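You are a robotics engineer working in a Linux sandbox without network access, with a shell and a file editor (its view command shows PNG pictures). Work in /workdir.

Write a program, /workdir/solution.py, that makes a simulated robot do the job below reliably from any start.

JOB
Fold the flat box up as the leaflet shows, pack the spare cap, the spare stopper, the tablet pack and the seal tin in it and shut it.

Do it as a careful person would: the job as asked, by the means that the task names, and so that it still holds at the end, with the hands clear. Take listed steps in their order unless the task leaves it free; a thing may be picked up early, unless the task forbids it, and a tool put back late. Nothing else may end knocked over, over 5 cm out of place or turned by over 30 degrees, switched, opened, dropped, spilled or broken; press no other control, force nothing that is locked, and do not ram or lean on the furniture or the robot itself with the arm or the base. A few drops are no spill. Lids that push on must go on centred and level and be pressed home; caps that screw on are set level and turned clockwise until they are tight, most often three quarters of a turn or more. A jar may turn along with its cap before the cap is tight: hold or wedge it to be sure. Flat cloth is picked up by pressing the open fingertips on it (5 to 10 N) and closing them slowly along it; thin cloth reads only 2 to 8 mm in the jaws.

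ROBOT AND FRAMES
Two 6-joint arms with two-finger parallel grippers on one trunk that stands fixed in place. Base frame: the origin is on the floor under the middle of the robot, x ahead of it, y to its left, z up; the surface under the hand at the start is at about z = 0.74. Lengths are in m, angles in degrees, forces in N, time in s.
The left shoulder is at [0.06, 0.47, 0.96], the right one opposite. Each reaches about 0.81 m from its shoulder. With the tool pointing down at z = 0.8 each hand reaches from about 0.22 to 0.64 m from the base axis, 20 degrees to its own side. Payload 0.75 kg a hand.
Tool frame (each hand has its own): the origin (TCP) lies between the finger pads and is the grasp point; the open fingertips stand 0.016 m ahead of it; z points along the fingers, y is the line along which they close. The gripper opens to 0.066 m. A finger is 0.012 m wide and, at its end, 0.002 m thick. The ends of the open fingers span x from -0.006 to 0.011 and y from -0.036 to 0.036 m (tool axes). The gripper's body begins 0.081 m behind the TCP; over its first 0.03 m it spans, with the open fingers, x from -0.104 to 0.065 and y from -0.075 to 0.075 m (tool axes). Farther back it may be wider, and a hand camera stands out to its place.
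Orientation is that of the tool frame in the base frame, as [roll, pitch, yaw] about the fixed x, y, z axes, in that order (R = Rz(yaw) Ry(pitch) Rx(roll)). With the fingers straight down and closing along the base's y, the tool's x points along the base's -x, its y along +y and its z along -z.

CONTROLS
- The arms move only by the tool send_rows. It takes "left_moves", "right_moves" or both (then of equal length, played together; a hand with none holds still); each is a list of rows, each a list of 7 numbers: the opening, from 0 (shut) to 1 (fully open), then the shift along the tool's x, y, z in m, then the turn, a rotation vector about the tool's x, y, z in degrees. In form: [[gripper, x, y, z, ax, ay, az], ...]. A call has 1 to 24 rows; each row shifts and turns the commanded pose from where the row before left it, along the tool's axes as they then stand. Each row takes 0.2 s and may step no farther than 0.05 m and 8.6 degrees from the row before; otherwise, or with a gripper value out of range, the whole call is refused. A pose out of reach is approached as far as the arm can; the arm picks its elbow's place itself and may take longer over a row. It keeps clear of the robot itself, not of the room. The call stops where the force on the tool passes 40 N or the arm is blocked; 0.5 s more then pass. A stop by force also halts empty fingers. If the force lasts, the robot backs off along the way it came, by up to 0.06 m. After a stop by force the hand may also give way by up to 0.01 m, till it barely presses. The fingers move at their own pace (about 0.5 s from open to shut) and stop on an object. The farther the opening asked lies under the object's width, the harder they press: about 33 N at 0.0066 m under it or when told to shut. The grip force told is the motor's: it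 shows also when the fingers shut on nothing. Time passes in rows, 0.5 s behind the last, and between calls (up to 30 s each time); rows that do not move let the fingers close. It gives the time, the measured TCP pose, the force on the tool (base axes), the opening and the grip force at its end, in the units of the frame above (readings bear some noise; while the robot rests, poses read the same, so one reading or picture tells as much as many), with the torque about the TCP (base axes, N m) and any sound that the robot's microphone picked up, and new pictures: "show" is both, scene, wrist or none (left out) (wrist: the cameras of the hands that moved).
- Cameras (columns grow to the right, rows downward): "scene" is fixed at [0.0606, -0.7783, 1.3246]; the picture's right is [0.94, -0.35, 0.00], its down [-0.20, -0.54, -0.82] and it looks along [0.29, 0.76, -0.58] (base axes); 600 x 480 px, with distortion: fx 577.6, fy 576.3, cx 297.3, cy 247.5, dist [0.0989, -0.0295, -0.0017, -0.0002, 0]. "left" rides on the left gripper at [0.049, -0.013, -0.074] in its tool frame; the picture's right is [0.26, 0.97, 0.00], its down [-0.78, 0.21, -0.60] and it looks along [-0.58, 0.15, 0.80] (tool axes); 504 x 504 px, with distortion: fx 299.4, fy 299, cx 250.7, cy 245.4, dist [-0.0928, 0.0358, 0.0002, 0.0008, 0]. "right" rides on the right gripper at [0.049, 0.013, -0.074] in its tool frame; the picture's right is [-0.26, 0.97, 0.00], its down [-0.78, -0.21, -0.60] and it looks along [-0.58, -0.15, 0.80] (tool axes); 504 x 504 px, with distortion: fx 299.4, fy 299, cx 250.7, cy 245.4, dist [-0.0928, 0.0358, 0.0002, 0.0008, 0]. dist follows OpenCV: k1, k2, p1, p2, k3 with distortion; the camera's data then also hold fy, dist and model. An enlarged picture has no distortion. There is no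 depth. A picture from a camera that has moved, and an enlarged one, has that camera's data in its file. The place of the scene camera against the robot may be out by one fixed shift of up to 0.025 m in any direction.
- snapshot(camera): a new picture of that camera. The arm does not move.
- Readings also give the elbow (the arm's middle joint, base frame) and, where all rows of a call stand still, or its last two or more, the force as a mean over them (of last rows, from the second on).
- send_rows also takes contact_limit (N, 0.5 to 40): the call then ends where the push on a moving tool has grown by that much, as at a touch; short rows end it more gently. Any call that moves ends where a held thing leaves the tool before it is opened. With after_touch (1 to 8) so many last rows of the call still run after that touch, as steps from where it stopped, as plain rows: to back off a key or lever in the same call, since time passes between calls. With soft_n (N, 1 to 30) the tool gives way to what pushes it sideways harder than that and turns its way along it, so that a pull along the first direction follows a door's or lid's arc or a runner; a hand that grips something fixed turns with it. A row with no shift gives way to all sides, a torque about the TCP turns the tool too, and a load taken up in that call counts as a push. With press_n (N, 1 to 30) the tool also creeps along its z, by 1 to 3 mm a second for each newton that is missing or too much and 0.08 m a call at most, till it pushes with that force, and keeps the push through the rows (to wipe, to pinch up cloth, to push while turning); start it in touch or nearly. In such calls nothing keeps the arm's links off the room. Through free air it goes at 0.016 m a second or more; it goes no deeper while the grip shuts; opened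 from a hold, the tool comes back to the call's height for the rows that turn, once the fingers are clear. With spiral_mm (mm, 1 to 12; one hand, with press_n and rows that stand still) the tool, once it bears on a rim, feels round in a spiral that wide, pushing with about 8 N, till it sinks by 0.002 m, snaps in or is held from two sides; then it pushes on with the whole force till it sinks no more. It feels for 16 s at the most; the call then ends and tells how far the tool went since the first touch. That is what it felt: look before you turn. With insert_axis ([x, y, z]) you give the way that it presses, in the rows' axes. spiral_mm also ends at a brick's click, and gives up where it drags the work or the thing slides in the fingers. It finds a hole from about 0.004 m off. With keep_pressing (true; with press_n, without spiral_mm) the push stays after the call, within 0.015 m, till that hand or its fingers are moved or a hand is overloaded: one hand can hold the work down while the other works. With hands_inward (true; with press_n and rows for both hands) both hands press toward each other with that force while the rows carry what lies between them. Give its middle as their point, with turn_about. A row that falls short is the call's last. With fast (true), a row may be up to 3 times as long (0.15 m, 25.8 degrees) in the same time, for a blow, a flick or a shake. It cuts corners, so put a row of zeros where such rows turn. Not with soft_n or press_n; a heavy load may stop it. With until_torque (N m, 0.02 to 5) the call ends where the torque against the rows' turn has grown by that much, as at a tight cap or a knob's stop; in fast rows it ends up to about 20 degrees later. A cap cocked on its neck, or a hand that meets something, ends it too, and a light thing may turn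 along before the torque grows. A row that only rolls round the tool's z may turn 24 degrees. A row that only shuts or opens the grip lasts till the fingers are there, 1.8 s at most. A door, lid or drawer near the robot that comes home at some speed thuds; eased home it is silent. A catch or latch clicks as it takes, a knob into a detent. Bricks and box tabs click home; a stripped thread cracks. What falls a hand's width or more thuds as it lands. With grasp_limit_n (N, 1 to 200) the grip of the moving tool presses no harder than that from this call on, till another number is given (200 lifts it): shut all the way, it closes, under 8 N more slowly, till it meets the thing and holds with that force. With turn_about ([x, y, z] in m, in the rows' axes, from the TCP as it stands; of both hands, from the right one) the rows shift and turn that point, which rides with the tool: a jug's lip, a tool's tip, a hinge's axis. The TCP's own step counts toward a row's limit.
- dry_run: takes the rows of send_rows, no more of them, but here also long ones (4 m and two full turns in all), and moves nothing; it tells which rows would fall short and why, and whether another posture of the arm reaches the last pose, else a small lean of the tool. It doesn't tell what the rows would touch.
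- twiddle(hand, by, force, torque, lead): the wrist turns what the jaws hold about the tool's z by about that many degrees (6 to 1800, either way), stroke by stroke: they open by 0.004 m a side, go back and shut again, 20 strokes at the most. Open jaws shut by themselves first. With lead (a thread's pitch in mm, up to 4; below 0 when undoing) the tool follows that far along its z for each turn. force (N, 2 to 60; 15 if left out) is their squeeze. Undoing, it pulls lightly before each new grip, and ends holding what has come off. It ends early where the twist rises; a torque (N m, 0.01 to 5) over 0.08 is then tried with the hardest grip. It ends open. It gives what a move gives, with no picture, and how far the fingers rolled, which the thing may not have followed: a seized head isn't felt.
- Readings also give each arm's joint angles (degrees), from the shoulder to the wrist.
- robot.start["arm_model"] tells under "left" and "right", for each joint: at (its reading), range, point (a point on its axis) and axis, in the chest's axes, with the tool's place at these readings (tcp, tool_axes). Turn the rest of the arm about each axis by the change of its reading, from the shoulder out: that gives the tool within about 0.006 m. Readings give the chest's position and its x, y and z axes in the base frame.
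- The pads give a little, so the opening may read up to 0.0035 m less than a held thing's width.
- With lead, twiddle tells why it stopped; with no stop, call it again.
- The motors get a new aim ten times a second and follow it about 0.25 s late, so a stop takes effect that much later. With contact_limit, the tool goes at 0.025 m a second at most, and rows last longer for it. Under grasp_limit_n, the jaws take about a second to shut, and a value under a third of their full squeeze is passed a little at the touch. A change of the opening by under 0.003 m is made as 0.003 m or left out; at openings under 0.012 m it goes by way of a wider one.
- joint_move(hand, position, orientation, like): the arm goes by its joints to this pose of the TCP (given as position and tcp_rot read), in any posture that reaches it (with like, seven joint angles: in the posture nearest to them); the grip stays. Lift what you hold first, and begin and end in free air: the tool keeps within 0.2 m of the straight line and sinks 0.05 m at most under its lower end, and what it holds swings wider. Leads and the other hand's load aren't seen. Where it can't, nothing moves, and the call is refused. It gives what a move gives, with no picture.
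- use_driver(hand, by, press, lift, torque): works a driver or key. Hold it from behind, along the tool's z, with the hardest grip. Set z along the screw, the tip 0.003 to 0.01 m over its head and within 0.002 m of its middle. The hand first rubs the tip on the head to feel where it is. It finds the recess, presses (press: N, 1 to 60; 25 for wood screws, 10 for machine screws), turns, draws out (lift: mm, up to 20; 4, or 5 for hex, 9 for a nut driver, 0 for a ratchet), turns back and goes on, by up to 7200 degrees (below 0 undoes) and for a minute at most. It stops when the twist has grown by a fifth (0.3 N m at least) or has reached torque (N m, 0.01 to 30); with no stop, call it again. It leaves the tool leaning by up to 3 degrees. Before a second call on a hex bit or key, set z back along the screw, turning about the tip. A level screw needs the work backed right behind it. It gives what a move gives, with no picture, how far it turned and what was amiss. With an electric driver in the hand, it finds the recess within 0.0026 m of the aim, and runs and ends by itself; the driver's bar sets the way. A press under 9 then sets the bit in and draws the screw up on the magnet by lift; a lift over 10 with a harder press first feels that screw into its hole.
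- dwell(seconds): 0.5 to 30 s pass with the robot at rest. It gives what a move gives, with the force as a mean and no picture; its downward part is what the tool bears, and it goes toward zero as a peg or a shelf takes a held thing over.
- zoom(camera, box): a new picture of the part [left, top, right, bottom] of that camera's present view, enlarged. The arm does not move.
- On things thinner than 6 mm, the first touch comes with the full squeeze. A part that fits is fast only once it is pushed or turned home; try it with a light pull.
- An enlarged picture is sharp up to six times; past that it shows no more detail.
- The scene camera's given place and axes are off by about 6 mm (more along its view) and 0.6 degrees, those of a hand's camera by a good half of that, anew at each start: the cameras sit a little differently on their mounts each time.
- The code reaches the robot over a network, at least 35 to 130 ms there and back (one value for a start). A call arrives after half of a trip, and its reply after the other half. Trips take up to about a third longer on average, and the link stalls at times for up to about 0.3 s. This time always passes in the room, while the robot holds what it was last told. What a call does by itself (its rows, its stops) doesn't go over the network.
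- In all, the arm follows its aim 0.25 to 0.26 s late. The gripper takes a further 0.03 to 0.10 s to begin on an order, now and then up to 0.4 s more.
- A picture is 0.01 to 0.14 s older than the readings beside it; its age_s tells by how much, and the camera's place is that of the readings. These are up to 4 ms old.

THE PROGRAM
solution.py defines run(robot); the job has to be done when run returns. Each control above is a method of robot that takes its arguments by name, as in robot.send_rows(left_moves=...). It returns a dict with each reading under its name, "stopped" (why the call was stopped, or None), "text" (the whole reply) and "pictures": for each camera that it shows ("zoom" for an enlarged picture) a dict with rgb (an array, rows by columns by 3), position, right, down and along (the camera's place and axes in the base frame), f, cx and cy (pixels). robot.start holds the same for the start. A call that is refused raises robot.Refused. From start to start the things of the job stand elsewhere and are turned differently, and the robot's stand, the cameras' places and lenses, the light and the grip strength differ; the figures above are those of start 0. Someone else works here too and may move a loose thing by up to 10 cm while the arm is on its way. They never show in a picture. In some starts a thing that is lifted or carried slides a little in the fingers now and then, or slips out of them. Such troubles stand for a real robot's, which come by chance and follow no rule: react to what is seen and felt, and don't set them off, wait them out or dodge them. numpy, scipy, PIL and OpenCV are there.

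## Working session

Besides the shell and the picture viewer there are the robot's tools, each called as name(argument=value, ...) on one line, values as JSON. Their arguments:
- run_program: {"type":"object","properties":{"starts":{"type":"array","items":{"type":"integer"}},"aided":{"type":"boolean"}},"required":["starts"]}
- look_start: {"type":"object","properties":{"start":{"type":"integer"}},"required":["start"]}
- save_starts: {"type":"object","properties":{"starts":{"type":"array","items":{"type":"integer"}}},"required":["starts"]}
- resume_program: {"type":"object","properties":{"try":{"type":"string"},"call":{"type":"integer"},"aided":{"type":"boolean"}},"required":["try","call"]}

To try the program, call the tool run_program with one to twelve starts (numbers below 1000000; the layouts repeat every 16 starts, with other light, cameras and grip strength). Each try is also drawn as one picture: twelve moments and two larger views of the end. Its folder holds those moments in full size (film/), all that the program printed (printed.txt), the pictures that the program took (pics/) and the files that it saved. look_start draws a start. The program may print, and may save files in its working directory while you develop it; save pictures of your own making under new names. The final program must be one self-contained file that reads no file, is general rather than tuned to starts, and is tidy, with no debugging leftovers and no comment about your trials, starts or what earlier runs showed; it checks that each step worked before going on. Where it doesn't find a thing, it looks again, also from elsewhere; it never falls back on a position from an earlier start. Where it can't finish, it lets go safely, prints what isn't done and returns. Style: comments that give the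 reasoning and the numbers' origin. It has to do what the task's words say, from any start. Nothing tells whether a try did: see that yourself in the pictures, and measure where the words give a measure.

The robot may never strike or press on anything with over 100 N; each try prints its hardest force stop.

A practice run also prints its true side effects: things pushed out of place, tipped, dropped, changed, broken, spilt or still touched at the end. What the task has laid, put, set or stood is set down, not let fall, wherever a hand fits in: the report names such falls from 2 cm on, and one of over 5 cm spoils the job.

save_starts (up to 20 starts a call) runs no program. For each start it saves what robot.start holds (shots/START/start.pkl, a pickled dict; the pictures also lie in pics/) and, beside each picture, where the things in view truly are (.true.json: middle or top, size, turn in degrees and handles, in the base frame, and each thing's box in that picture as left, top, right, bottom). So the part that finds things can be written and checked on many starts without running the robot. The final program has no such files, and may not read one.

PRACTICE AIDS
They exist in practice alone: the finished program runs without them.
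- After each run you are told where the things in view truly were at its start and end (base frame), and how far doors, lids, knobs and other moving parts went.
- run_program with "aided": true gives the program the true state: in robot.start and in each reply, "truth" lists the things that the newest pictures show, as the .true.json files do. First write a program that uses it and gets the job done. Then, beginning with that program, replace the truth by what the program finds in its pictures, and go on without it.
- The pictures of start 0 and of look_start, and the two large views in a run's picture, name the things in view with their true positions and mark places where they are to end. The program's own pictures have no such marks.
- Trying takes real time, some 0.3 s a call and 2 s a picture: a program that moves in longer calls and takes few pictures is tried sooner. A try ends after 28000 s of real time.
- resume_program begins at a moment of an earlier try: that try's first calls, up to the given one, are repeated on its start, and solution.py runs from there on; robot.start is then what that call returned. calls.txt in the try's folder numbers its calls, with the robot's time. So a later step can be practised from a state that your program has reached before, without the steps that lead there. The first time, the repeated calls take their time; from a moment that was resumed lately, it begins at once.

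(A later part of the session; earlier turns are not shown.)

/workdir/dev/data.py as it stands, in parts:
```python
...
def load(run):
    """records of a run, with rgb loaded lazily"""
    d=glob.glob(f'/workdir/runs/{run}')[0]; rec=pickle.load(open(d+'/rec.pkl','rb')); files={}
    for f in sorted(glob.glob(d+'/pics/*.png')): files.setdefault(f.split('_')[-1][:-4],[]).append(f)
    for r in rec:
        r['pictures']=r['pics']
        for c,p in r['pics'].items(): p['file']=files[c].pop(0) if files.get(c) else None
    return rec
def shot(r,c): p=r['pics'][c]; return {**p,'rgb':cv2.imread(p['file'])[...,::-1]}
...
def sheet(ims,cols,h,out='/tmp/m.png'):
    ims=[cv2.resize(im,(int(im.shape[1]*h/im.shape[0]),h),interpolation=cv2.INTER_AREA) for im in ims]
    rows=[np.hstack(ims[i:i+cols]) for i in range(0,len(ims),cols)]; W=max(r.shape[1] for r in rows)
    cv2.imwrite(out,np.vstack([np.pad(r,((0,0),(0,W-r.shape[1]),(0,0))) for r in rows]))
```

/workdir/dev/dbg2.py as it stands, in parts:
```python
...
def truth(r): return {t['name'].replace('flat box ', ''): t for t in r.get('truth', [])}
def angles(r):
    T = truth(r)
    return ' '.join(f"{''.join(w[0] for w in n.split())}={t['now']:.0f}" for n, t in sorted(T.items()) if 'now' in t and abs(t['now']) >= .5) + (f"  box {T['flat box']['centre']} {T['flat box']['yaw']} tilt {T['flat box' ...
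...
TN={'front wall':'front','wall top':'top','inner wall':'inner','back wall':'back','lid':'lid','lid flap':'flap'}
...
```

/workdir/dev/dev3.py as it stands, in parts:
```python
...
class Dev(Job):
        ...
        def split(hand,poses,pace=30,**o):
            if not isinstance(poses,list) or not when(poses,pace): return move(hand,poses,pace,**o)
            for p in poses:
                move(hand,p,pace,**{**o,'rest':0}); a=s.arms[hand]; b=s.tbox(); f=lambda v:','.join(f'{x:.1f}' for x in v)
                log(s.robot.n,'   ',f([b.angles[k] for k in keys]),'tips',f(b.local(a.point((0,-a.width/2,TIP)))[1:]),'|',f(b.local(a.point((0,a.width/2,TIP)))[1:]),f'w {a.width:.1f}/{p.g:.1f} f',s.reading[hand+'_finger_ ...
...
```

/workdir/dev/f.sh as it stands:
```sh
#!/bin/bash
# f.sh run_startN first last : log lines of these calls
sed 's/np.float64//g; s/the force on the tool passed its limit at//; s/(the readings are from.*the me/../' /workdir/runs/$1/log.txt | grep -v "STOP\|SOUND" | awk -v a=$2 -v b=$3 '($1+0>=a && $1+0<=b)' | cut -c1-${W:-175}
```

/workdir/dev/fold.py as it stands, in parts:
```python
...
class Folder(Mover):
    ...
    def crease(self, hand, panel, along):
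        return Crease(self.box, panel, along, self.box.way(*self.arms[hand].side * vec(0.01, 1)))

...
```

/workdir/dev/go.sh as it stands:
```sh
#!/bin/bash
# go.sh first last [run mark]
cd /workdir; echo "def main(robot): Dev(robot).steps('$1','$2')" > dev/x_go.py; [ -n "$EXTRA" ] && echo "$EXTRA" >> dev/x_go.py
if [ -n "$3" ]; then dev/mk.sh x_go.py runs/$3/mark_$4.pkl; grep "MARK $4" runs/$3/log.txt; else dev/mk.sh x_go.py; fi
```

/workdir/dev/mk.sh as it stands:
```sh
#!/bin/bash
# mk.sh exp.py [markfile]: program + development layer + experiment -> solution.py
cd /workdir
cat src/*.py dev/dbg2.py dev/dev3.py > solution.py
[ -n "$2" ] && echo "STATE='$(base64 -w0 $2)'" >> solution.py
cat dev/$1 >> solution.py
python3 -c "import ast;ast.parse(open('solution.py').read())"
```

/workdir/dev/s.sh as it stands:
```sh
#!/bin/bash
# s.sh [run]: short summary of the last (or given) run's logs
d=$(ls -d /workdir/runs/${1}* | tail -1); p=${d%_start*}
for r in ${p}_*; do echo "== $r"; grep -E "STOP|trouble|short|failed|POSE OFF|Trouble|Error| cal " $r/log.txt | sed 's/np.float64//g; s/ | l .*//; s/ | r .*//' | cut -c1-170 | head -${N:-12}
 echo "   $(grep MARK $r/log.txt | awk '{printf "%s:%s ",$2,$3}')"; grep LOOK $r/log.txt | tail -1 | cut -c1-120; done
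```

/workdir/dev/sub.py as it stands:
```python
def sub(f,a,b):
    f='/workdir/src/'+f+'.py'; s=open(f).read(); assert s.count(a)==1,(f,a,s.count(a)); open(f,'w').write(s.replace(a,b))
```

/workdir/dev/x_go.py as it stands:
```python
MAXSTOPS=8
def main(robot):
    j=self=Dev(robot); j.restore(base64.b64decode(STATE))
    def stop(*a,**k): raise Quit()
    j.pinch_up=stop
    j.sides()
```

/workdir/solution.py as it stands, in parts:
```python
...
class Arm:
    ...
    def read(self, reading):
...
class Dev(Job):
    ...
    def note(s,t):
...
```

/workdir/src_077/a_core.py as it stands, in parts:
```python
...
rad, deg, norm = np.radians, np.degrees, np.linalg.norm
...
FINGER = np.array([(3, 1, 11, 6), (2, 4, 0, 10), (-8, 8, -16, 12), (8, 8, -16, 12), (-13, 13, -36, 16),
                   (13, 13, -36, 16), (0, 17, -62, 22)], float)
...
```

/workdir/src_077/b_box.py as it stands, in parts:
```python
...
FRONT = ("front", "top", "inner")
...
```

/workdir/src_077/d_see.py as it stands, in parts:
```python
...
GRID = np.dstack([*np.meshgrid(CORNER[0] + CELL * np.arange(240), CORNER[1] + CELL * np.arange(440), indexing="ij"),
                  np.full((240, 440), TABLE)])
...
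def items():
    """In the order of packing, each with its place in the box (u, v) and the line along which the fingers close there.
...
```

```bash
cd /workdir; W=170 dev/f.sh 078_start15 130 340; sed -n 40,143p src/f_shut.py
```

```text
135 ('arrange', -65, 25, array([356.,  60.]), 0) |  | d -0,-0 0 | 
143 slid |  | d 6,-0 -7 | l -1,102,4 e 11,11,-1 F 10,2,10 w30 r 31,-222,5 e 1,-3,1 F -6,-3,10 w30
149 LOOK [362.8  60.7] -8.3 
149 ('arrange', -8, 25, array([356.,  60.]), 0) |  | d -1,-1 1 | 
155 slid |  | d 2,2 -2 | l 2,101,4 e 8,4,-1 F 11,-1,12 w30 r 0,-219,5 e -5,4,1 F -10,-2,13 w29
161 LOOK [358.3  62.3] -2.5 
        """
        front = box.bent({"back": 90, "lid": lid}).at(0, behind - 117 - np.interp(lid, (46, 70), (52, 50)), 0, "lid")
        span = front - box.at(0, np.interp(lid, (46, 66), (-81, -76.5)) - behind, 32)
        g = norm(span) - 1
        return Pose(front, tool(np.cross(span, box.way(1, 0)), span), g, (0, g / 2 + 1, TIP), box.way(0, push, -press - self.firmer))

    def bear_down(self):
        """The right arm's friction may hold it some millimetres high; it then presses harder from here on, by 0.6 N a mm."""
        arm = self.arms["right"]
        while (high := arm.point()[2] - arm.goal.p[2]) > 2.5 and self.firmer < 6:
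            more = min(0.6 * high, 3)
            self.firmer += more
            self.move("right", arm.goal.but(push=arm.goal.push - more * UP), 3, rest=2)
            self.note(("firmer", self.firmer))

    def on_flap(self, box, place, lean=67, press=0, push=0):
        """The left hand's upper fingertip at a place; the lower one stands 14.2 mm behind it.

        When that one meets the front wall, the flap is bent just far enough to pass inside, however the soft arms yield.
        """
        R, g = tool(-box.way(0, np.tan(rad(lean)), 1), box.way(0, 1)), 14.2 / np.cos(rad(lean)) - 2
        return Pose(place, R, g, (0, -g / 2 - 2, TIP), box.way(0, -push, -press))

    def last_keys(self, box):
        """The box cannot be slid once the lid is up, so all that follows has to be within reach from one place."""
        right = [self.on_lid(box, 44, 2), self.on_lid(box, 91, 44), self.on_corner(box, 46), self.on_corner(box, 92)]
        left = [self.on_front(box, 30), self.on_flap(box, box.at(0, 105, 115)), self.on_flap(box, box.at(0, 62, 51), 62)]
        keys = [("right", p) for p in right] + [("left", p) for p in left]
        for item in self.items:
            hand, R = HANDS[int(item.place[1] < 0)], rot_z(rad(box.yaw + item.closing + 90)) @ DOWN
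            leaning = [self.either(hand, Pose(box.at(*item.spot, 70), R @ rot_y(rad(a)), item.width)) for a in (-15, 15)]
            keys.append((hand, max(leaning, key=lambda p: self.margin(hand, p))))
        return keys + self.back_keys(box)

    def lower_lid(self):
        """While the left hand holds the tray, the right one tips the lid over till the wings enter."""
        back, lid = self.box.angles["back"], self.box.angles["lid"]
        on_lid, hold = lambda *a: self.on_lid(self.box, *a), self.on_front(self.box, 30)
        self.hover("left", hold.but(80 * UP))
        self.move("left", hold, 12, free=True)
        self.grip("left", 0, 25)
        self.move("left", hold.but(g=0, push=-8 * UP, lead=False), 5)
        self.note("holding")
        self.hover("right", on_lid(back, lid).but(self.box.way(0, -70, 40)))
        self.move("right", on_lid(back, lid).but(self.box.way(0, -15)), 15, free=True)
        self.move("right", [on_lid(a, np.clip(lid, 10, 44)) for a in np.linspace(back, 90, 7)], 15)
        self.note("up")
        self.move("right", [on_lid(91, a) for a in np.linspace(np.clip(lid, 10, 44), 44, 4)], 12)
        self.note("44")
        self.move("right", [on_lid(90, 44, 90), on_lid(90, 45, 50).but(push=-2.5 * UP)] + [
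            self.on_corner(self.box, 45, 3, behind=b) for b in (9, 0)], 8)
        self.note("46")
        self.move("left", hold.but(g=0), 50)
        self.grip("left", 18)
        self.move("left", [hold.but(self.box.way(*w), g=18) for w in ((0, 2, 21), (0, 60, 26), (0, 130, 60))], 15)
        self.note("left off")
        self.move("right", [self.on_corner(self.box, a) for a in (53, 60, 67)], 3, rest=2)
        self.note("67")
        self.bear_down()
        self.box = self.box.bent({"back": 90, "lid": 67, "flap": 60})
        self.look(0, 60, ["lid"], ["left"])

    def tuck_flap(self):
        """The left hand pushes the flap in and takes it down behind the front wall, while the right one backs the box up."""
        box = self.box
        left, right = lambda *a: self.on_flap(box, *a), lambda *a: self.on_corner(box, *a)
        touch, out = box.at(0, -254.9 - 22, 0, "flap"), box.way(0, 0, -1, "flap")
        self.hover("left", left(touch + 45 * out))
        self.move("left", left(touch + 6 * out), 10, free=True)
        self.note("near")
        self.move("left", left(touch - out), 3)
        self.note("touch")
        self.go(3, left=left(box.at(0, 66, 72), 67, 1.5, 4), right=right(69, 2.5, 4))
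        self.note("half")
        self.go(3, rest=1, left=left(box.at(0, 62, 67), 67, 2, 9.5), right=right(71, 2, 9.5))
        self.note("clamped")
        self.go(3, left=left(box.at(0, 62, 51), 62, 2.5, 9.5), right=right(79, 3, 9.5))
        self.note("down")
        self.bear_down()
        self.go(3, left=[left(box.at(0, 64, 51), 62, 1, 4), left(box.at(0, 76, 54), 62)], right=[right(80, 4, 4), right(81, 5)])
        self.note("in")
        self.move("left", left(box.at(0, 110, 90), 62))

    def shut_lid(self):
        """Presses just hard enough to bring the lid flush; one that then still stands ajar is pressed harder."""
        ajar, self.firmer = self.box.angles["back"] + self.box.angles["lid"] > 160, 0.0
        if ajar:
            self.hover("right", self.on_corner(self.box, 80, 0).but(50 * UP))
        else:
            self.lower_lid()
            self.tuck_flap()
        self.move("right", [self.on_corner(self.box, 82, 5), self.on_corner(self.box, 90, 15 if ajar else 9)], 3)
        self.wait(HOLD)
        self.note("pressed")
        # The hand leaves backward: a lid that springs open again then does not catch on it.
        off = self.on_corner(self.box, 90).slack()
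        self.move("right", off.but(self.box.way(0, -4, 6)), 4)
        self.move("right", [off.but(self.box.way(0, -v, z)) for v, z in ((45, 25), (140, 60))], 12)
        self.wait(8)

    def check_lid(self):
        # Till it is seen to be shut, the hands keep clear of where the lid would spring to.
        self.box = self.box.bent({"back": 51, "lid": 44, "flap": 55})
        self.look(0, -30, ["back", "lid", "flap"], or_else=[{"back": 88, "lid": 92, "flap": 85}])
```

```bash
cd /workdir
cat > src/0_head.py <<'E'
"""Folds the flat box as its leaflet shows, packs the four things in it and shuts it.

The hand cameras calibrate both arms on the flat blank, whose outline is known.  From then on a model of the box
(its place and the angle of each crease) is fitted to new pictures after every step, and a step that has not worked
is done again.
"""
E
cat > dev/final.sh <<'E'
#!/bin/bash
cd /workdir; cat src/*.py | grep -v '^ *self\.note(.*)$' > solution.py
python3 - <<'P'
import ast,re,collections
s=open('/workdir/solution.py').read(); t=ast.parse(s); assert 'note(' not in s
words=collections.Counter(re.findall(r'[A-Za-z_]\w*',s))
for n in ast.walk(t):
    names=[n.name] if isinstance(n,(ast.FunctionDef,ast.ClassDef)) else [a.asname or a.name for a in n.names] if isinstance(n,(ast.Import,ast.ImportFrom)) else [n.id] if isinstance(n,ast.Name) and isinstance(n.ctx,ast.Store) else [n.attr] if isinstance(n,ast.Attribute) and isinstance(n.ctx,ast.Store) else []
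    for x in names:
        if words[x]<2 and x not in('run','_'): print('unused',x,n.lineno)
    if isinstance(n,ast.FunctionDef):
        loads={m.id for m in ast.walk(n) if isinstance(m,ast.Name) and isinstance(m.ctx,ast.Load)}
        for x in {m.id for m in ast.walk(n) if isinstance(m,ast.Name) and isinstance(m.ctx,ast.Store)}|{a.arg for a in n.args.args}:
            if x not in loads and x not in('_','self'): print('unused local',x,'in',n.name)
print(len(s.splitlines()),'lines; over 130:',[i+1 for i,l in enumerate(s.splitlines()) if len(l)>130])
P
E
chmod +x dev/final.sh; dev/final.sh; sed -n 1,72p src/b_box.py; sed -n 93,168p src/b_box.py
```

```text
unused FINGER_BALLS 420
unused local inner in fold_front
1816 lines; over 130: [336, 837, 852, 869, 892, 903, 971, 1013, 1056, 1058, 1117, 1180, 1199, 1296, 1329, 1392, 1414, 1451, 1463, 1617, 1628, 1771]


# --------------------------------------------------------------------------------------------------
# The box.  Its frame: origin on the table under the middle of the base, u along the front wall
# (away from the robot), v toward the front wall, z up.  Points of a panel are named by their
# place in the flat blank.  All sizes are measured in enlarged pictures of the blank.
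# --------------------------------------------------------------------------------------------------
CARD = 3.0
NEAR, FAR = -1, 1


def mirrored(*half):
    return list(half) + [(-u, v) for u, v in half[::-1]]


# Each panel: its parent, the direction that leads away from its crease, the crease's distance from the middle.
CREASES = {"front": ("base", (0, 1), 74.2), "top": ("front", (0, 1), 117.2), "inner": ("top", (0, 1), 124.0),
           "back": ("base", (0, -1), 74.1), "lid": ("back", (0, -1), 117.0), "flap": ("lid", (0, -1), 254.9)}
# Outlines, clockwise from above.
OUTLINES = {"base": mirrored((91.5, 74.2), (91.5, -74.1)),
            "front": mirrored((92.5, 117.2), (92.5, 79), (91, 74.2)),
            "top": mirrored((88.6, 124), (88.6, 117.2)),
            "inner": mirrored((33, 165.4), (34, 168.5), (65.5, 168.5), (66.5, 165.4), (86.3, 165.4), (88.7, 124)),
            "back": mirrored((91.5, -74.1), (91.5, -117)),
            "lid": mirrored((88, -117), (88, -255.5)),
            "flap": mirrored((82.8, -255.5), (70.6, -290.2))}
for _s in (NEAR, FAR):
    for _name, _crease, _outline in (
            ("side", ("base", (_s, 0), 91.5), [(91.5, 71), (134.6, 71), (134.6, -71), (91.5, -71)]),
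            ("front ear", (("side", _s), (0, 1), 70.8), [(94, 127.1), (122.6, 127.1), (132.8, 107), (132.8, 70.8), (94, 70.8)]),
            ("back ear", (("side", _s), (0, -1), 70.8),
             [(94, -70.8), (132.8, -70.8), (132.8, -101.3), (122.5, -121.3), (94, -121.3)]),
            ("wing", ("lid", (_s, 0), 86.9), [(86.9, -123), (92.2, -124), (99.5, -127.9), (106.8, -135.4), (113.4, -145.5),
                                              (122.2, -161.2), (122.2, -235.2), (86.9, -249.2)])):
        CREASES[_name, _s] = _crease
        OUTLINES[_name, _s] = [(_s * u, v) for u, v in _outline[::_s]]
OUTLINES = {panel: np.array(outline, float) for panel, outline in OUTLINES.items()}
PANELS = list(OUTLINES)
HINGES = list(CREASES)
FRONT = ("front", "top", "inner")
TRAY = list(product(("side", "front ear", "back ear"), (NEAR, FAR)))
# With the tabs in their slots the front wall stands so, and holds the sides upright by their ears.
LATCHED = {"front": 89.3, "top": 86, "inner": 93, **dict.fromkeys(TRAY[:4], 89)}


def hangs_on(panel, crease):
    return panel == crease or panel != "base" and hangs_on(CREASES[panel][0], crease)


def faces(outline):
    """The half spaces (normals, distances) whose common part is a panel's convex hull."""
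    hull = cv2.convexHull(outline.astype(np.float32), clockwise=True)[:, 0].astype(float)
    sides = unit(np.cross(UP, np.c_[np.roll(hull, -1, 0) - hull, 0 * hull[:, 0]]))
    return np.vstack([sides, UP, -UP]), np.r_[(sides[:, :2] * hull).sum(1), CARD, 0]


def rim(outline, step=4.0):
    """Points along a panel's outline and their outward normals; corners are left out, as pictures round them."""
    points, normals = [], []
    for a, b in zip(outline, np.roll(outline, -1, 0)):
        length = norm(b - a)
        for t in np.linspace(3, length - 3, int((length - 3) / step)):
            points.append([*(a + (b - a) * t / length), 0])
            normals.append(unit(np.cross(UP, [*(b - a), 0])))
    return np.array(points), np.array(normals)


FACES = {panel: faces(outline) for panel, outline in OUTLINES.items()}
RIMS = {panel: rim(outline) for panel, outline in OUTLINES.items()}
MOVES_WITH = np.array([[hangs_on(panel, crease) for crease in HINGES] for panel in PANELS])


    def frame(self, panel="base"):
        """(R, t) that takes the flat blank's points of this panel to the robot's base frame."""
        if panel not in self.frames:
            parent, out, distance = CREASES[panel]
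            R, t = self.frame(parent)
            hinge = vec(out[0] * distance, out[1] * distance, CARD / 2)
            turn = expm(rad(self.angles[panel]) * vec(out[1], -out[0], 0))
            self.frames[panel] = R @ turn, t + R @ (hinge - turn @ hinge)
        return self.frames[panel]

    def at(self, u, v, z=0.0, panel="base"):
        R, t = self.frame(panel)
        return t + R @ vec(u, v, z)

    def way(self, u, v, z=0.0, panel="base"):
        return self.frame(panel)[0] @ vec(u, v, z)

    def local(self, points, panel="base"):
        R, t = self.frame(panel)
        return (points - t) @ R

    def corners(self, panel):
        R, t = self.frame(panel)
        flat = t + OUTLINES[panel] @ R[:, :2].T
        return np.vstack([flat, flat + CARD * R[:, 2]])

    def distance(self, points):
        """From each point to the nearest panel, taken as a rectangle."""
        gaps = []
        for panel, outline in OUTLINES.items():
            p = self.local(points, panel)
            gaps.append(norm(p - np.clip(p, np.r_[outline.min(0), 0], np.r_[outline.max(0), CARD]), axis=1))
        return np.min(gaps, axis=0)

    def hit(self, eye, points):
        """Where the rays from the eye through the points first meet the box, as a share of the way to the point."""
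        first = np.full(len(points), np.inf)
        for panel, (normals, distances) in FACES.items():
            start = self.local(eye, panel)
            rate = (self.local(points, panel) - start) @ normals.T + 1e-9
            t = (distances - normals @ start) / rate
            enter, leave = np.where(rate < 0, t, 0).max(1), np.where(rate > 0, t, np.inf).min(1)
            first = np.where(enter < leave, np.minimum(first, enter), first)
        return first

    def contours(self, eye):
        """Points of the edges that show from the eye: place, outward direction across the ray, panel, and whether
        card (rather than the table) lies behind."""
        parts = []
        for i, panel in enumerate(PANELS):
            (R, t), (flat, out) = self.frame(panel), RIMS[panel]
            view = self.local(eye, panel) - flat - CARD / 2 * UP
            # The outline runs between a face that shows and one that does not; but a cut face that is not turned to
            # the light is so dark that the edge seems to lie where the broad face ends.
            shown = np.sign(view[:, 2:]) * UP
            face = np.where(((out * view).sum(1) > 0)[:, None], -shown, shown)
            seeming = np.where((out @ R[2] > 0.5)[:, None], face, 0.8 * shown + 0.2 * face)
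            across = unit(np.cross(np.cross(out, UP), view))
            across *= np.sign((across * (out + face)).sum(1))[:, None]
            parts.append((t + (flat + CARD / 2 * (UP + face)) @ R.T, CARD / 2 * (seeming - face) @ R.T, across @ R.T,
                          np.full(len(flat), i)))
        points, shift, across, panels = map(np.concatenate, zip(*parts))
        reach = norm(points - eye, axis=1)
        behind = np.array([(self.hit(eye, points + d * across) - 1) * reach for d in (0.5, 2, 4)])
        bare, backed = np.isinf(behind).all(0), np.isfinite(behind).all(0) & (behind > 8).all(0)
        keep = bare | backed
        return (points + shift)[keep], across[keep], panels[keep], backed[keep]

    def leverage(self, points, across, panels):
        """How far each point moves along `across` for a unit of each change that `changed` takes."""
        columns = [across[:, 0], across[:, 1], rad(np.cross(points - self.centre, across)[:, 2])]
        for k, crease in enumerate(HINGES):
            parent, (u, v), distance = CREASES[crease]
            arm = points - self.at(u * distance, v * distance, CARD / 2, parent)
            columns.append(rad(np.cross(arm, across) @ self.way(v, -u, 0, parent)) * MOVES_WITH[panels, k])
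        return np.column_stack(columns)
```

```bash
cd /workdir/dev; python3 - <<'E'
from sub import sub
sub('c_move',"""FINGER_BALLS = 2 * len(FINGER)
""","")
sub('f_fold',"""        front, top, inner = (self.box.angles[k] for k in FRONT)
        if front < 25 and""","""        front, top = self.box.angles["front"], self.box.angles["top"]
        # A fingertip gets under an edge that stands 3 mm high.  Each further pinch would weaken the inner wall's crease.
        if front < 25 and""")
E
cd ..; EXTRA="MAXSTOPS=12" dev/go.sh survey shut
```

```text
(no output)
```

run_program(starts=[16,17,18,19,21,26], aided=true)

```text
start 16: the program ran to its end; ended at 1449 s after 614 calls; force stops 0; side effects: none; picture: runs/079_start16/film.png
truly, at the start (base frame, m): flat box middle [0.297, 0.01, 0.741], turned 176.0 degrees; spare cap middle [0.323, 0.334, 0.752], turned 43.0 degrees; flat box inside top [0.297, 0.009, 0.743], turned 176.0 degrees; spare stopper middle [0.47, 0.203, 0.753], turned -141.0 degrees; tablet pack middle [0.313, -0.411, 0.75], turned -31.0 degrees; seal tin middle [0.435, -0.381, 0.749], turned 35.0 degrees; flat box front wall middle [0.304, 0.106, 0.741], turned to -0.0 degrees (shut 90.0, open 0.0); flat box left front ear middle [0.416, 0.1, 0.741], turned to -0.0 degrees (shut 90.0, open 0.0); flat box wall top middle [0.305, 0.131, 0.741], turned to -0.0 degrees (shut 90.0, open 0.0); flat box left side middle [0.41, 0.003, 0.741], turned to 0.0 degrees (shut 90.0, open 0.0); flat box inner wall middle [0.307, 0.155, 0.741], turned to 0.0 degrees (shut 90.0, open 0.0); flat box left lid wing middle [0.388, -0.185, 0.741], turned to 0.0 degrees (shut 90.0, open 0.0); flat box lid middle [0.285, -0.176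, 0.741], turned to 0.0 degrees (shut 90.0, open 0.0); box leaflet middle [0.604, -0.182, 0.873], turned -90.0 degrees; flat box left back ear middle [0.404, -0.092, 0.741], turned to 0.0 degrees (shut 90.0, open 0.0); flat box lid flap middle [0.279, -0.262, 0.741], turned to 0.0 degrees (shut 90.0, open 0.0)
truly, at the end (base frame, m): flat box inside top [0.398, 0.041, 0.743], turned -179.0 degrees; flat box wall top middle [0.398, 0.114, 0.785], turned to 89.2 degrees (shut 90.0, open 0.0); flat box front wall middle [0.398, 0.117, 0.763], turned to 89.3 degrees (shut 90.0, open 0.0); flat box inner wall middle [0.398, 0.11, 0.763], turned to 89.9 degrees (shut 90.0, open 0.0); flat box lid flap middle [0.398, 0.105, 0.761], turned to 84.1 degrees (shut 90.0, open 0.0); flat box lid middle [0.398, 0.036, 0.781], turned to 95.4 degrees (shut 90.0, open 0.0); flat box back wall middle [0.399, -0.032, 0.763], turned to 87.3 degrees (shut 90.0, open 0.0); box leaflet middle [0.621, -0.18, 0.873], turned -92.0 degrees; flat box right side middle [0.307, 0.042, 0.763], turned to 89.6 degrees (shut 90.0, open 0.0); flat box left side middle [0.49, 0.044, 0.763], turned to 89.6 degrees (shut 90.0, open 0.0)
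truly, parts that move: flat box front wall turns from 90 (shut) to 0 (open) degrees: -0 at the start, -0.1 to 90.7 on the way, 89.3 at the end; flat box left front ear turns from 90 (shut) to 0 (open) degrees: -0 at the start, -0.7 to 144.2 on the way, 89.5 at the end; flat box wall top turns from 90 (shut) to 0 (open) degrees: -0 at the start, -0 to 91.1 on the way, 89.2 at the end; flat box left side turns from 90 (shut) to 0 (open) degrees: 0 at the start, 0 to 134.5 on the way, 89.6 at the end; flat box inner wall turns from 90 (shut) to 0 (open) degrees: 0 at the start, 0 to 109.7 on the way, 89.9 at the end; flat box left lid wing turns from 90 (shut) to 0 (open) degrees: 0 at the start, 0 to 172 on the way, 99.8 at the end; flat box lid turns from 90 (shut) to 0 (open) degrees: 0 at the start, -0.3 to 95.4 on the way, 95.4 at the end; flat box left back ear turns from 90 (shut) to 0 (open) degrees: 0 at the start, -0.7 to 151.6 on the way, 89.4 at the end

start 17: the program ran to its end; ended at 1400 s after 583 calls; force stops 0; side effects: none; picture: runs/079_start17/film.png
truly, at the start (base frame, m): flat box middle [0.41, 0.183, 0.741], turned 176.0 degrees; spare cap middle [0.572, 0.425, 0.752], turned 29.0 degrees; flat box inside top [0.409, 0.182, 0.743], turned 176.0 degrees; spare stopper middle [0.286, 0.437, 0.753], turned -102.0 degrees; tablet pack middle [0.328, -0.292, 0.75], turned 127.0 degrees; seal tin middle [0.43, -0.199, 0.749], turned -83.0 degrees; flat box lid flap middle [0.388, -0.088, 0.741], turned to 0.0 degrees (shut 90.0, open 0.0); flat box lid middle [0.395, -0.002, 0.741], turned to 0.0 degrees (shut 90.0, open 0.0); flat box right lid wing middle [0.292, 0.003, 0.741], turned to 0.0 degrees (shut 90.0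, open 0.0); flat box back wall middle [0.402, 0.088, 0.741], turned to -0.0 degrees (shut 90.0, open 0.0); flat box left lid wing middle [0.498, -0.013, 0.741], turned to 0.0 degrees (shut 90.0, open 0.0); flat box right back ear middle [0.29, 0.097, 0.741], turned to 0.0 degrees (shut 90.0, open 0.0); flat box left back ear middle [0.515, 0.08, 0.741], turned to 0.0 degrees (shut 90.0, open 0.0); flat box inner wall middle [0.421, 0.328, 0.741], turned to 0.0 degrees (shut 90.0, open 0.0); flat box wall top middle [0.419, 0.304, 0.741], turned to -0.0 degrees (shut 90.0, open 0.0); flat box front wall middle [0.417, 0.279, 0.741], turned to -0.0 degrees (shut 90.0, open 0.0)
truly, at the end (base frame, m): flat box inside top [0.398, 0.046, 0.743], turned -179.0 degrees; flat box wall top middle [0.397, 0.119, 0.785], turned to 86.8 degrees (shut 90.0, open 0.0); flat box front wall middle [0.396, 0.122, 0.763], turned to 89.3 degrees (shut 90.0, open 0.0); flat box inner wall middle [0.397, 0.115, 0.764], turned to 92.2 degrees (shut 90.0, open 0.0); flat box lid flap middle [0.397, 0.11, 0.761], turned to 84.1 degrees (shut 90.0, open 0.0); flat box lid middle [0.398, 0.041, 0.781], turned to 95.4 degrees (shut 90.0, open 0.0); flat box back wall middle [0.4, -0.027, 0.763], turned to 87.3 degrees (shut 90.0, open 0.0); flat box right side middle [0.307, 0.046, 0.763], turned to 89.7 degrees (shut 90.0, open 0.0); flat box left side middle [0.49, 0.05, 0.763], turned to 89.7 degrees (shut 90.0, open 0.0)
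truly, parts that move: flat box lid flap turns from 90 (shut) to 0 (open) degrees: 0 at the start, 0 to 107.1 on the way, 84.1 at the end; flat box lid turns from 90 (shut) to 0 (open) degrees: 0 at the start, -0.3 to 95.4 on the way, 95.4 at the end; flat box right lid wing turns from 90 (shut) to 0 (open) degrees: 0 at the start, 0 to 167.9 on the way, 96.9 at the end; flat box back wall turns from 90 (shut) to 0 (open) degrees: -0 at the start, -0.1 to 90.6 on the way, 87.3 at the end; flat box left lid wing turns from 90 (shut) to 0 (open) degrees: 0 at the start, 0 to 172 on the way, 99.9 at the end; flat box right back ear turns from 90 (shut) to 0 (open) degrees: 0 at the start, -2.1 to 154.6 on the way, 89.5 at the end; flat box left back ear turns from 90 (shut) to 0 (open) degrees: 0 at the start, -0.5 to 150.8 on the way, 89.4 at the end; flat box inner wall turns from 90 (shut) to 0 (open) degrees: 0 at the start, -0.1 to 110.6 on the way, 92.2 at the end

start 18: the program ran to its end; ended at 1498 s after 632 calls; force stops 0; side effects: none; picture: runs/079_start18/film.png
truly, at the start (base frame, m): flat box middle [0.455, 0.042, 0.741], turned -169.0 degrees; spare cap middle [0.489, 0.28, 0.752], turned -178.0 degrees; flat box inside top [0.455, 0.04, 0.743], turned -169.0 degrees; spare stopper middle [0.581, 0.38, 0.753], turned -18.0 degrees; tablet pack middle [0.332, -0.269, 0.75], turned 61.0 degrees; seal tin middle [0.508, -0.318, 0.749], turned -157.0 degrees; flat box right back ear middle [0.363, -0.074, 0.741], turned to 0.0 degrees (shut 90.0, open 0.0); flat box right lid wing middle [0.391, -0.164, 0.741], turned to 0.0 degrees (shut 90.0, open 0.0); flat box right side middle [0.344, 0.02, 0.741], turned to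 0.0 degrees (shut 90.0, open 0.0); flat box inner wall middle [0.426, 0.184, 0.741], turned to 0.0 degrees (shut 90.0, open 0.0); flat box back wall middle [0.473, -0.052, 0.741], turned to -0.0 degrees (shut 90.0, open 0.0); flat box lid middle [0.491, -0.141, 0.741], turned to 0.0 degrees (shut 90.0, open 0.0); flat box wall top middle [0.431, 0.16, 0.741], turned to -0.0 degrees (shut 90.0, open 0.0); flat box right front ear middle [0.324, 0.116, 0.741], turned to -0.0 degrees (shut 90.0, open 0.0); flat box front wall middle [0.436, 0.136, 0.741], turned to -0.0 degrees (shut 90.0, open 0.0); flat box lid flap middle [0.508, -0.225, 0.741], turned to 0.0 degrees (shut 90.0, open 0.0)
truly, at the end (base frame, m): flat box inside top [0.399, 0.043, 0.743], turned -179.0 degrees; flat box wall top middle [0.397, 0.116, 0.785], turned to 87.3 degrees (shut 90.0, open 0.0); flat box front wall middle [0.397, 0.119, 0.763], turned to 89.3 degrees (shut 90.0, open 0.0); flat box inner wall middle [0.397, 0.112, 0.764], turned to 91.7 degrees (shut 90.0, open 0.0); flat box lid flap middle [0.397, 0.108, 0.761], turned to 84.1 degrees (shut 90.0, open 0.0); flat box lid middle [0.399, 0.038, 0.781], turned to 95.4 degrees (shut 90.0, open 0.0); flat box back wall middle [0.401, -0.03, 0.763], turned to 87.3 degrees (shut 90.0, open 0.0); flat box right side middle [0.307, 0.043, 0.763], turned to 89.6 degrees (shut 90.0, open 0.0); flat box left side middle [0.491, 0.047, 0.763], turned to 89.6 degrees (shut 90.0, open 0.0)
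truly, parts that move: flat box right back ear turns from 90 (shut) to 0 (open) degrees: 0 at the start, -0.4 to 156.6 on the way, 89.5 at the end; flat box right lid wing turns from 90 (shut) to 0 (open) degrees: 0 at the start, 0 to 169.3 on the way, 97.8 at the end; flat box right side turns from 90 (shut) to 0 (open) degrees: 0 at the start, 0 to 134.3 on the way, 89.6 at the end; flat box inner wall turns from 90 (shut) to 0 (open) degrees: 0 at the start, 0 to 110.5 on the way, 91.7 at the end; flat box back wall turns from 90 (shut) to 0 (open) degrees: -0 at the start, -0.1 to 90.6 on the way, 87.3 at the end; flat box lid turns from 90 (shut) to 0 (open) degrees: 0 at the start, -0.2 to 95.4 on the way, 95.4 at the end; flat box wall top turns from 90 (shut) to 0 (open) degrees: -0 at the start, -0 to 89.4 on the way, 87.3 at the end; flat box right front ear turns from 90 (shut) to 0 (open) degrees: -0 at the start, -0.4 to 152.6 on the way, 89.5 at the end

start 19: the program ran to its end; ended at 1491 s after 625 calls; force stops 0; side effects: none; picture: runs/079_start19/film.png
truly, at the start (base frame, m): flat box middle [0.422, -0.093, 0.741], turned 165.0 degrees; spare cap middle [0.324, 0.174, 0.752], turned -91.0 degrees; flat box inside top [0.421, -0.095, 0.743], turned 165.0 degrees; spare stopper middle [0.487, 0.232, 0.753], turned -48.0 degrees; tablet pack middle [0.417, -0.468, 0.75], turned -54.0 degrees; seal tin middle [0.646, -0.362, 0.749], turned -36.0 degrees; flat box right front ear middle [0.337, 0.03, 0.741], turned to -0.0 degrees (shut 90.0, open 0.0); flat box wall top middle [0.453, 0.023, 0.741], turned to -0.0 degrees (shut 90.0, open 0.0); flat box inner wall middle [0.459, 0.047, 0.741], turned to 0.0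 degrees (shut 90.0, open 0.0); flat box front wall middle [0.446, -0.001, 0.741], turned to -0.0 degrees (shut 90.0, open 0.0); flat box lid middle [0.374, -0.274, 0.741], turned to -0.0 degrees (shut 90.0, open 0.0); flat box right lid wing middle [0.274, -0.25, 0.741], turned to 0.0 degrees (shut 90.0, open 0.0); flat box right side middle [0.312, -0.065, 0.741], turned to 0.0 degrees (shut 90.0, open 0.0); flat box back wall middle [0.397, -0.186, 0.741], turned to -0.0 degrees (shut 90.0, open 0.0); flat box lid flap middle [0.352, -0.357, 0.741], turned to 0.0 degrees (shut 90.0, open 0.0); flat box right back ear middle [0.288, -0.157, 0.741], turned to 0.0 degrees (shut 90.0, open 0.0)
truly, at the end (base frame, m): flat box inside top [0.416, 0.044, 0.743], turned 180.0 degrees; flat box wall top middle [0.416, 0.117, 0.785], turned to 86.7 degrees (shut 90.0, open 0.0); flat box front wall middle [0.416, 0.12, 0.763], turned to 89.3 degrees (shut 90.0, open 0.0); flat box inner wall middle [0.416, 0.113, 0.764], turned to 92.3 degrees (shut 90.0, open 0.0); flat box lid flap middle [0.416, 0.108, 0.761], turned to 84.1 degrees (shut 90.0, open 0.0); flat box lid middle [0.416, 0.039, 0.781], turned to 95.4 degrees (shut 90.0, open 0.0); flat box back wall middle [0.416, -0.029, 0.763], turned to 87.3 degrees (shut 90.0, open 0.0); flat box right side middle [0.324, 0.046, 0.763], turned to 89.7 degrees (shut 90.0, open 0.0); flat box left side middle [0.508, 0.046, 0.763], turned to 89.7 degrees (shut 90.0, open 0.0)
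truly, parts that move: flat box right front ear turns from 90 (shut) to 0 (open) degrees: -0 at the start, -0.2 to 151.6 on the way, 89.5 at the end; flat box wall top turns from 90 (shut) to 0 (open) degrees: -0 at the start, -0 to 88.5 on the way, 86.7 at the end; flat box inner wall turns from 90 (shut) to 0 (open) degrees: 0 at the start, 0 to 110 on the way, 92.3 at the end; flat box front wall turns from 90 (shut) to 0 (open) degrees: -0 at the start, -0.1 to 90.7 on the way, 89.3 at the end; flat box lid turns from 90 (shut) to 0 (open) degrees: -0 at the start, -0.4 to 95.4 on the way, 95.4 at the end; flat box right lid wing turns from 90 (shut) to 0 (open) degrees: 0 at the start, 0 to 167.3 on the way, 96.4 at the end; flat box right side turns from 90 (shut) to 0 (open) degrees: 0 at the start, 0 to 133.9 on the way, 89.7 at the end; flat box back wall turns from 90 (shut) to 0 (open) degrees: -0 at the start, -0.1 to 90.6 on the way, 87.3 at the end

start 21: the program ran to its end; ended at 1441 s after 586 calls; force stops 0; side effects: none; picture: runs/079_start21/film.png
truly, at the start (base frame, m): flat box middle [0.477, 0.079, 0.741], turned 177.0 degrees; spare cap middle [0.576, 0.312, 0.752], turned -142.0 degrees; flat box inside top [0.476, 0.078, 0.743], turned 177.0 degrees; spare stopper middle [0.334, 0.334, 0.753], turned -81.0 degrees; tablet pack middle [0.359, -0.299, 0.75], turned -102.0 degrees; seal tin middle [0.286, -0.188, 0.749], turned 53.0 degrees; flat box right front ear middle [0.368, 0.182, 0.741], turned to -0.0 degrees (shut 90.0, open 0.0); flat box wall top middle [0.482, 0.2, 0.741], turned to -0.0 degrees (shut 90.0, open 0.0); flat box right side middle [0.363, 0.085, 0.741], turned to 0.0 degrees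 (shut 90.0, open 0.0); flat box front wall middle [0.481, 0.175, 0.741], turned to -0.0 degrees (shut 90.0, open 0.0); flat box inner wall middle [0.483, 0.224, 0.741], turned to 0.0 degrees (shut 90.0, open 0.0); flat box right back ear middle [0.359, -0.01, 0.741], turned to 0.0 degrees (shut 90.0, open 0.0); flat box right lid wing middle [0.364, -0.105, 0.741], turned to 0.0 degrees (shut 90.0, open 0.0); flat box left front ear middle [0.594, 0.172, 0.741], turned to -0.0 degrees (shut 90.0, open 0.0); flat box back wall middle [0.472, -0.016, 0.741], turned to -0.0 degrees (shut 90.0, open 0.0); flat box left side middle [0.59, 0.074, 0.741], turned to 0.0 degrees (shut 90.0, open 0.0)
truly, at the end (base frame, m): flat box inside top [0.399, 0.059, 0.743], turned -179.0 degrees; flat box wall top middle [0.398, 0.132, 0.785], turned to 88.2 degrees (shut 90.0, open 0.0); flat box front wall middle [0.398, 0.135, 0.763], turned to 89.3 degrees (shut 90.0, open 0.0); flat box inner wall middle [0.398, 0.128, 0.764], turned to 90.8 degrees (shut 90.0, open 0.0); flat box lid flap middle [0.398, 0.123, 0.761], turned to 84.1 degrees (shut 90.0, open 0.0); flat box lid middle [0.399, 0.054, 0.781], turned to 95.4 degrees (shut 90.0, open 0.0); flat box back wall middle [0.4, -0.014, 0.763], turned to 87.3 degrees (shut 90.0, open 0.0); flat box right side middle [0.307, 0.059, 0.763], turned to 89.6 degrees (shut 90.0, open 0.0); flat box left side middle [0.49, 0.062, 0.763], turned to 89.6 degrees (shut 90.0, open 0.0); box leaflet middle [0.774, 0.23, 0.873], turned -100.0 degrees
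truly, parts that move: flat box right front ear turns from 90 (shut) to 0 (open) degrees: -0 at the start, -0.7 to 151.7 on the way, 89.5 at the end; flat box wall top turns from 90 (shut) to 0 (open) degrees: -0 at the start, -0 to 90 on the way, 88.2 at the end; flat box right side turns from 90 (shut) to 0 (open) degrees: 0 at the start, 0 to 134.4 on the way, 89.6 at the end; flat box front wall turns from 90 (shut) to 0 (open) degrees: -0 at the start, -0.1 to 90.7 on the way, 89.3 at the end; flat box inner wall turns from 90 (shut) to 0 (open) degrees: 0 at the start, 0 to 110.8 on the way, 90.8 at the end; flat box right back ear turns from 90 (shut) to 0 (open) degrees: 0 at the start, -0.7 to 155.3 on the way, 89.4 at the end; flat box right lid wing turns from 90 (shut) to 0 (open) degrees: 0 at the start, 0 to 167.2 on the way, 96.8 at the end; flat box left front ear turns from 90 (shut) to 0 (open) degrees: -0 at the start, -0.8 to 145.3 on the way, 89.5 at the end

start 26: the program ran to its end; ended at 1719 s after 689 calls; force stops 0; side effects: none; picture: runs/079_start26/film.png
truly, at the start (base frame, m): flat box middle [0.482, 0.003, 0.741], turned 179.0 degrees; spare cap middle [0.469, 0.332, 0.752], turned -46.0 degrees; flat box inside top [0.482, 0.002, 0.743], turned 179.0 degrees; spare stopper middle [0.555, 0.281, 0.753], turned -69.0 degrees; tablet pack middle [0.461, -0.352, 0.75], turned -155.0 degrees; seal tin middle [0.664, -0.297, 0.749], turned -140.0 degrees; flat box right front ear middle [0.371, 0.104, 0.741], turned to -0.0 degrees (shut 90.0, open 0.0); flat box inner wall middle [0.485, 0.148, 0.741], turned to 0.0 degrees (shut 90.0, open 0.0); flat box wall top middle [0.485, 0.124, 0.741], turned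 to -0.0 degrees (shut 90.0, open 0.0); flat box front wall middle [0.484, 0.099, 0.741], turned to -0.0 degrees (shut 90.0, open 0.0); flat box right side middle [0.369, 0.006, 0.741], turned to 0.0 degrees (shut 90.0, open 0.0); flat box right back ear middle [0.367, -0.089, 0.741], turned to 0.0 degrees (shut 90.0, open 0.0); flat box right lid wing middle [0.375, -0.183, 0.741], turned to 0.0 degrees (shut 90.0, open 0.0); flat box left front ear middle [0.597, 0.099, 0.741], turned to -0.0 degrees (shut 90.0, open 0.0); flat box lid middle [0.478, -0.183, 0.741], turned to 0.0 degrees (shut 90.0, open 0.0); flat box back wall middle [0.48, -0.092, 0.741], turned to -0.0 degrees (shut 90.0, open 0.0)
truly, at the end (base frame, m): flat box middle [0.4, 0.037, 0.741], turned -180.0 degrees; flat box inside top [0.4, 0.035, 0.743], turned -180.0 degrees; flat box wall top middle [0.399, 0.108, 0.785], turned to 88.1 degrees (shut 90.0, open 0.0); flat box front wall middle [0.399, 0.111, 0.763], turned to 89.3 degrees (shut 90.0, open 0.0); flat box inner wall middle [0.399, 0.104, 0.764], turned to 91.0 degrees (shut 90.0, open 0.0); flat box lid flap middle [0.399, 0.1, 0.761], turned to 84.1 degrees (shut 90.0, open 0.0); flat box lid middle [0.4, 0.03, 0.781], turned to 95.4 degrees (shut 90.0, open 0.0); flat box back wall middle [0.4, -0.038, 0.763], turned to 87.3 degrees (shut 90.0, open 0.0); flat box right lid wing middle [0.315, 0.031, 0.765], turned to 98.2 degrees (shut 90.0, open 0.0); flat box right side middle [0.308, 0.036, 0.763], turned to 89.7 degrees (shut 90.0, open 0.0); flat box left side middle [0.492, 0.038, 0.763], turned to 89.7 degrees (shut 90.0, open 0.0)
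truly, parts that move: flat box right front ear turns from 90 (shut) to 0 (open) degrees: -0 at the start, -3.2 to 151.6 on the way, 89.5 at the end; flat box inner wall turns from 90 (shut) to 0 (open) degrees: 0 at the start, 0 to 110.7 on the way, 91 at the end; flat box wall top turns from 90 (shut) to 0 (open) degrees: -0 at the start, -0 to 90.1 on the way, 88.1 at the end; flat box front wall turns from 90 (shut) to 0 (open) degrees: -0 at the start, -0.1 to 90.6 on the way, 89.3 at the end; flat box right side turns from 90 (shut) to 0 (open) degrees: 0 at the start, 0 to 136 on the way, 89.7 at the end; flat box right back ear turns from 90 (shut) to 0 (open) degrees: 0 at the start, -3.2 to 153.3 on the way, 89.4 at the end; flat box right lid wing turns from 90 (shut) to 0 (open) degrees: 0 at the start, 0 to 169.8 on the way, 98.2 at the end; flat box left front ear turns from 90 (shut) to 0 (open) degrees: -0 at the start, -0.7 to 147.9 on the way, 89.5 at the end
```

```bash
cd /workdir; dev/s.sh | grep -v " cal "
```

```text
== /workdir/runs/079_start16
   survey:58 clear_table:108 sides:190 ears:270 front:339 wings:427 flap:459 back:506 fill:581 shut:614 
614 LOOK [395.3  47.9] 0.5 back=89 lid=91(95) flap=85 wingN=101(96)
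== /workdir/runs/079_start17
565 LOOK [400.5  45.3] 1.0 lid=63 POSE OFF [ 3.  -1.9] 0.9
   survey:58 clear_table:92 sides:187 ears:251 front:307 wings:400 flap:431 back:477 fill:549 shut:583 
583 LOOK [400.5  47.5] 1.0 back=89(87) lid=92(95) flap=85
== /workdir/runs/079_start18
526 LOOK [402.5  41.7] 0.1 back=42 lid=2 POSE OFF [-0.4  3. ] -0.6
   survey:57 clear_table:126 sides:223 ears:305 front:361 wings:452 flap:482 back:526 fill:598 shut:632 
632 LOOK [404.   43.6] 0.7 back=89 lid=91(95) flap=85
== /workdir/runs/079_start19
625 LOOK [409.9  50. ] 0.1 back=89 lid=92(95) flap=85 POSE OFF [0.8 2.9] -0.2
   survey:58 clear_table:123 sides:231 ears:293 front:349 wings:441 flap:471 back:519 fill:591 shut:625 
625 LOOK [409.9  50. ] 0.1 back=89 lid=92(95) flap=85 POSE OFF [0.8 2.9] -0.2
== /workdir/runs/079_start21
   survey:58 clear_table:123 sides:220 ears:281 front:337 wings:416 flap:446 back:479 fill:552 shut:586 
586 LOOK [398.1  66.3] 1.5 back=90(87) lid=92(95) flap=85
== /workdir/runs/079_start26
224 LOOK [493.7  43.7] -6.1 sideN=11 POSE OFF [ 1.4 -3.2] 0.5
241 LOOK [493.3  42.7] -6.4 sideN=78 POSE OFF [ 1.  -3.2] 0.2
302 LOOK [459.5  29.5] -2.6 frontEF=86 POSE OFF [ 2.1 -3.3] 0.0
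   survey:58 clear_table:123 sides:241 ears:331 front:388 wings:492 flap:538 back:583 fill:655 shut:689 
689 LOOK [404.5  46.7] 1.0 back=89 lid=92(95) flap=85
```

```bash
cd /workdir/dev; cat > t_leaf.py <<'E'
"""t_leaf.py run-glob...: when other things moved"""
from data import *
for d in [d for p in sys.argv[1:] for d in sorted(glob.glob(f'/workdir/runs/{p}/rec.pkl'))]:
    rec=pickle.load(open(d,'rb')); last={}
    for i,r in enumerate(rec):
        for k,v in truth(r).items():
            if k in TN or k in('flat box','inside top') or any(w in k for w in('cap','stopper','pack','tin')) or 'centre' not in v: continue
            p=1000*np.array(v['centre'])
            if k in last and norm(p-last[k][1])>1.5: print(d.split('/')[-2],k,'between',last[k][0],i,p-last[k][1])
            last[k]=(r['n'],p)
E
python3 t_leaf.py '06[5-9]*' '07*'; grep " cal " ../runs/079_start16/log.txt | cut -c1-200
```

```text
067_start3 food jar box between 103 104 [   0. -118.    0.]
067_start3 food jar box between 105 106 [  0. 118.   0.]
067_start3 food jar box between 107 108 [   0. -118.    0.]
067_start3 food jar box between 108 109 [  0. 118.   0.]
067_start7 food jar box between 57 74 [  0. 118.   0.]
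067_start7 food jar box between 88 89 [   0. -118.    0.]
067_start7 food jar box between 95 96 [  0. 118.   0.]
069_start3 food jar box between 103 104 [   0. -118.    0.]
069_start3 food jar box between 105 106 [  0. 118.   0.]
069_start3 food jar box between 107 108 [   0. -118.    0.]
069_start3 food jar box between 108 109 [  0. 118.   0.]
069_start7 food jar box between 57 74 [  0. 118.   0.]
074_start3 food jar box between 106 107 [   0. -118.    0.]
074_start3 food jar box between 108 109 [  0. 118.   0.]
074_start3 food jar box between 110 111 [   0. -118.    0.]
074_start3 food jar box between 111 112 [  0. 118.   0.]
074_start7 food jar box between 57 75 [  0. 118.   0.]
077_start11 food jar box between 92 93 [  0. 118.   0.]
077_start11 food jar box between 96 97 [   0. -118.    0.]
077_start14 food jar box between 103 104 [   0. -118.    0.]
077_start14 food jar box between 104 511 [  0. 118.   0.]
077_start15 food jar box between 131 639 [  0. 118.   0.]
077_start23 food jar box between 57 75 [  0. 118.   0.]
079_start16 box leaflet between 377 391 [16.  2.  0.]
079_start19 food jar box between 106 107 [   0. -118.    0.]
079_start19 food jar box between 108 109 [  0. 118.   0.]
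58 cal 19 chi 1.8 blank [294.9  12.3] -4.0 front 90.0 back [505. 811. 811. 811. 811.] [('ack', [311.0, -408.0]), ('tin', [430.0, -379.0]), ('cap', [322.0, 335.0]), ('per', [469.0, 204.0])]
```

```bash
cd /workdir/dev; W=170 ./f.sh 079_start16 335 395; grep " cal " ../runs/069_start0/log.txt | cut -c1-120; python3 - <<'E'
from data import *
n,st=pickle.load(open('/workdir/runs/079_start16/mark_survey.pkl','rb')); free=np.unpackbits(st['table']['free']).reshape(GRID.shape[:2])
n,st0=pickle.load(open('/workdir/runs/069_start0/mark_survey.pkl','rb')); free0=np.unpackbits(st0['table']['free']).reshape(GRID.shape[:2])
ims=[]
for f,s in ((free,st),(free0,st0)):
    im=np.dstack([f*200]*3).astype(np.uint8)
    for j,b in enumerate(s['table']['back']): im[min(int((b-90)/3),239),j]=(0,0,255)
    ims.append(im[::-1,::-1].copy())
rec=load('079_start16')
for i in (0,): ims+= [shot(rec[i],h)['rgb'][...,::-1] for h in rec[i]['pics']]
sheet(ims,3,300)
E
```

```text
339 LOOK [394.6  29.6] -9.0 top=86(91) inner=93(88)
339 ('arrange', 9, 25, array([378.,  60.]), 0) |  | d 0,1 0 | 
345 slid |  | d 8,-2 -3 | l 3,16,4 e 3,1,-1 F 7,-6,10 w30 r -1,-223,4 e -1,-3,-0 F -8,-8,14 w29
351 LOOK [384.4  58.3] -3.2 top=86(91) inner=93(88)
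357 ('squeezed', (-2.6), 0, array([3.1, 0.1]), 12.0) |  | d 1,-1 0 | r 67,-201,3 e 1,-3,-1 F 8,5,26 w60
359 ('peak', 14.7) | wingF=31 | d 1,-1 0 | r 61,-202,3 e -1,-4,-1 F 16,6,29 w57
365 LOOK [379.6  57.8] -4.0 top=86(91) inner=93(88) wingF=12
371 edge | wingF=14 | d 0,1 -0 | l -8,-138,4 e 2,2,-1 F 1,-6,22 w32 r 120,-198,3 e -2,0,-2 F 11,3,-5 w66
374 held | wingF=172 | d 0,1 -0 | l -8,-138,4 e 2,2,-1 F 1,-3,24 w32 r 62,-197,7 e -2,1,-2 F 2,1,11 w66
381 LOOK [379.6  58.5] -4.0 top=86(91) inner=93(88) wingF=100
381 ('arrange', -12, 25, array([426., 106.]), 6) | wingF=101 | d 0,-0 0 | 
388 slid |  | d -1,-3 -4 | l 2,19,4 e -0,4,-1 F -9,3,11 w30 r 1,-222,4 e -2,-4,-1 F -12,-7,11 w30
394 LOOK [424.1 100.6] 1.8 inner=93(88)
58 cal 22 chi 2.4 blank [295.1  11.9] -3.9 front 165.0 back [508. 505. 505. 811. 811.] [('ack', [311.0, -409.0]), ('tin'
```

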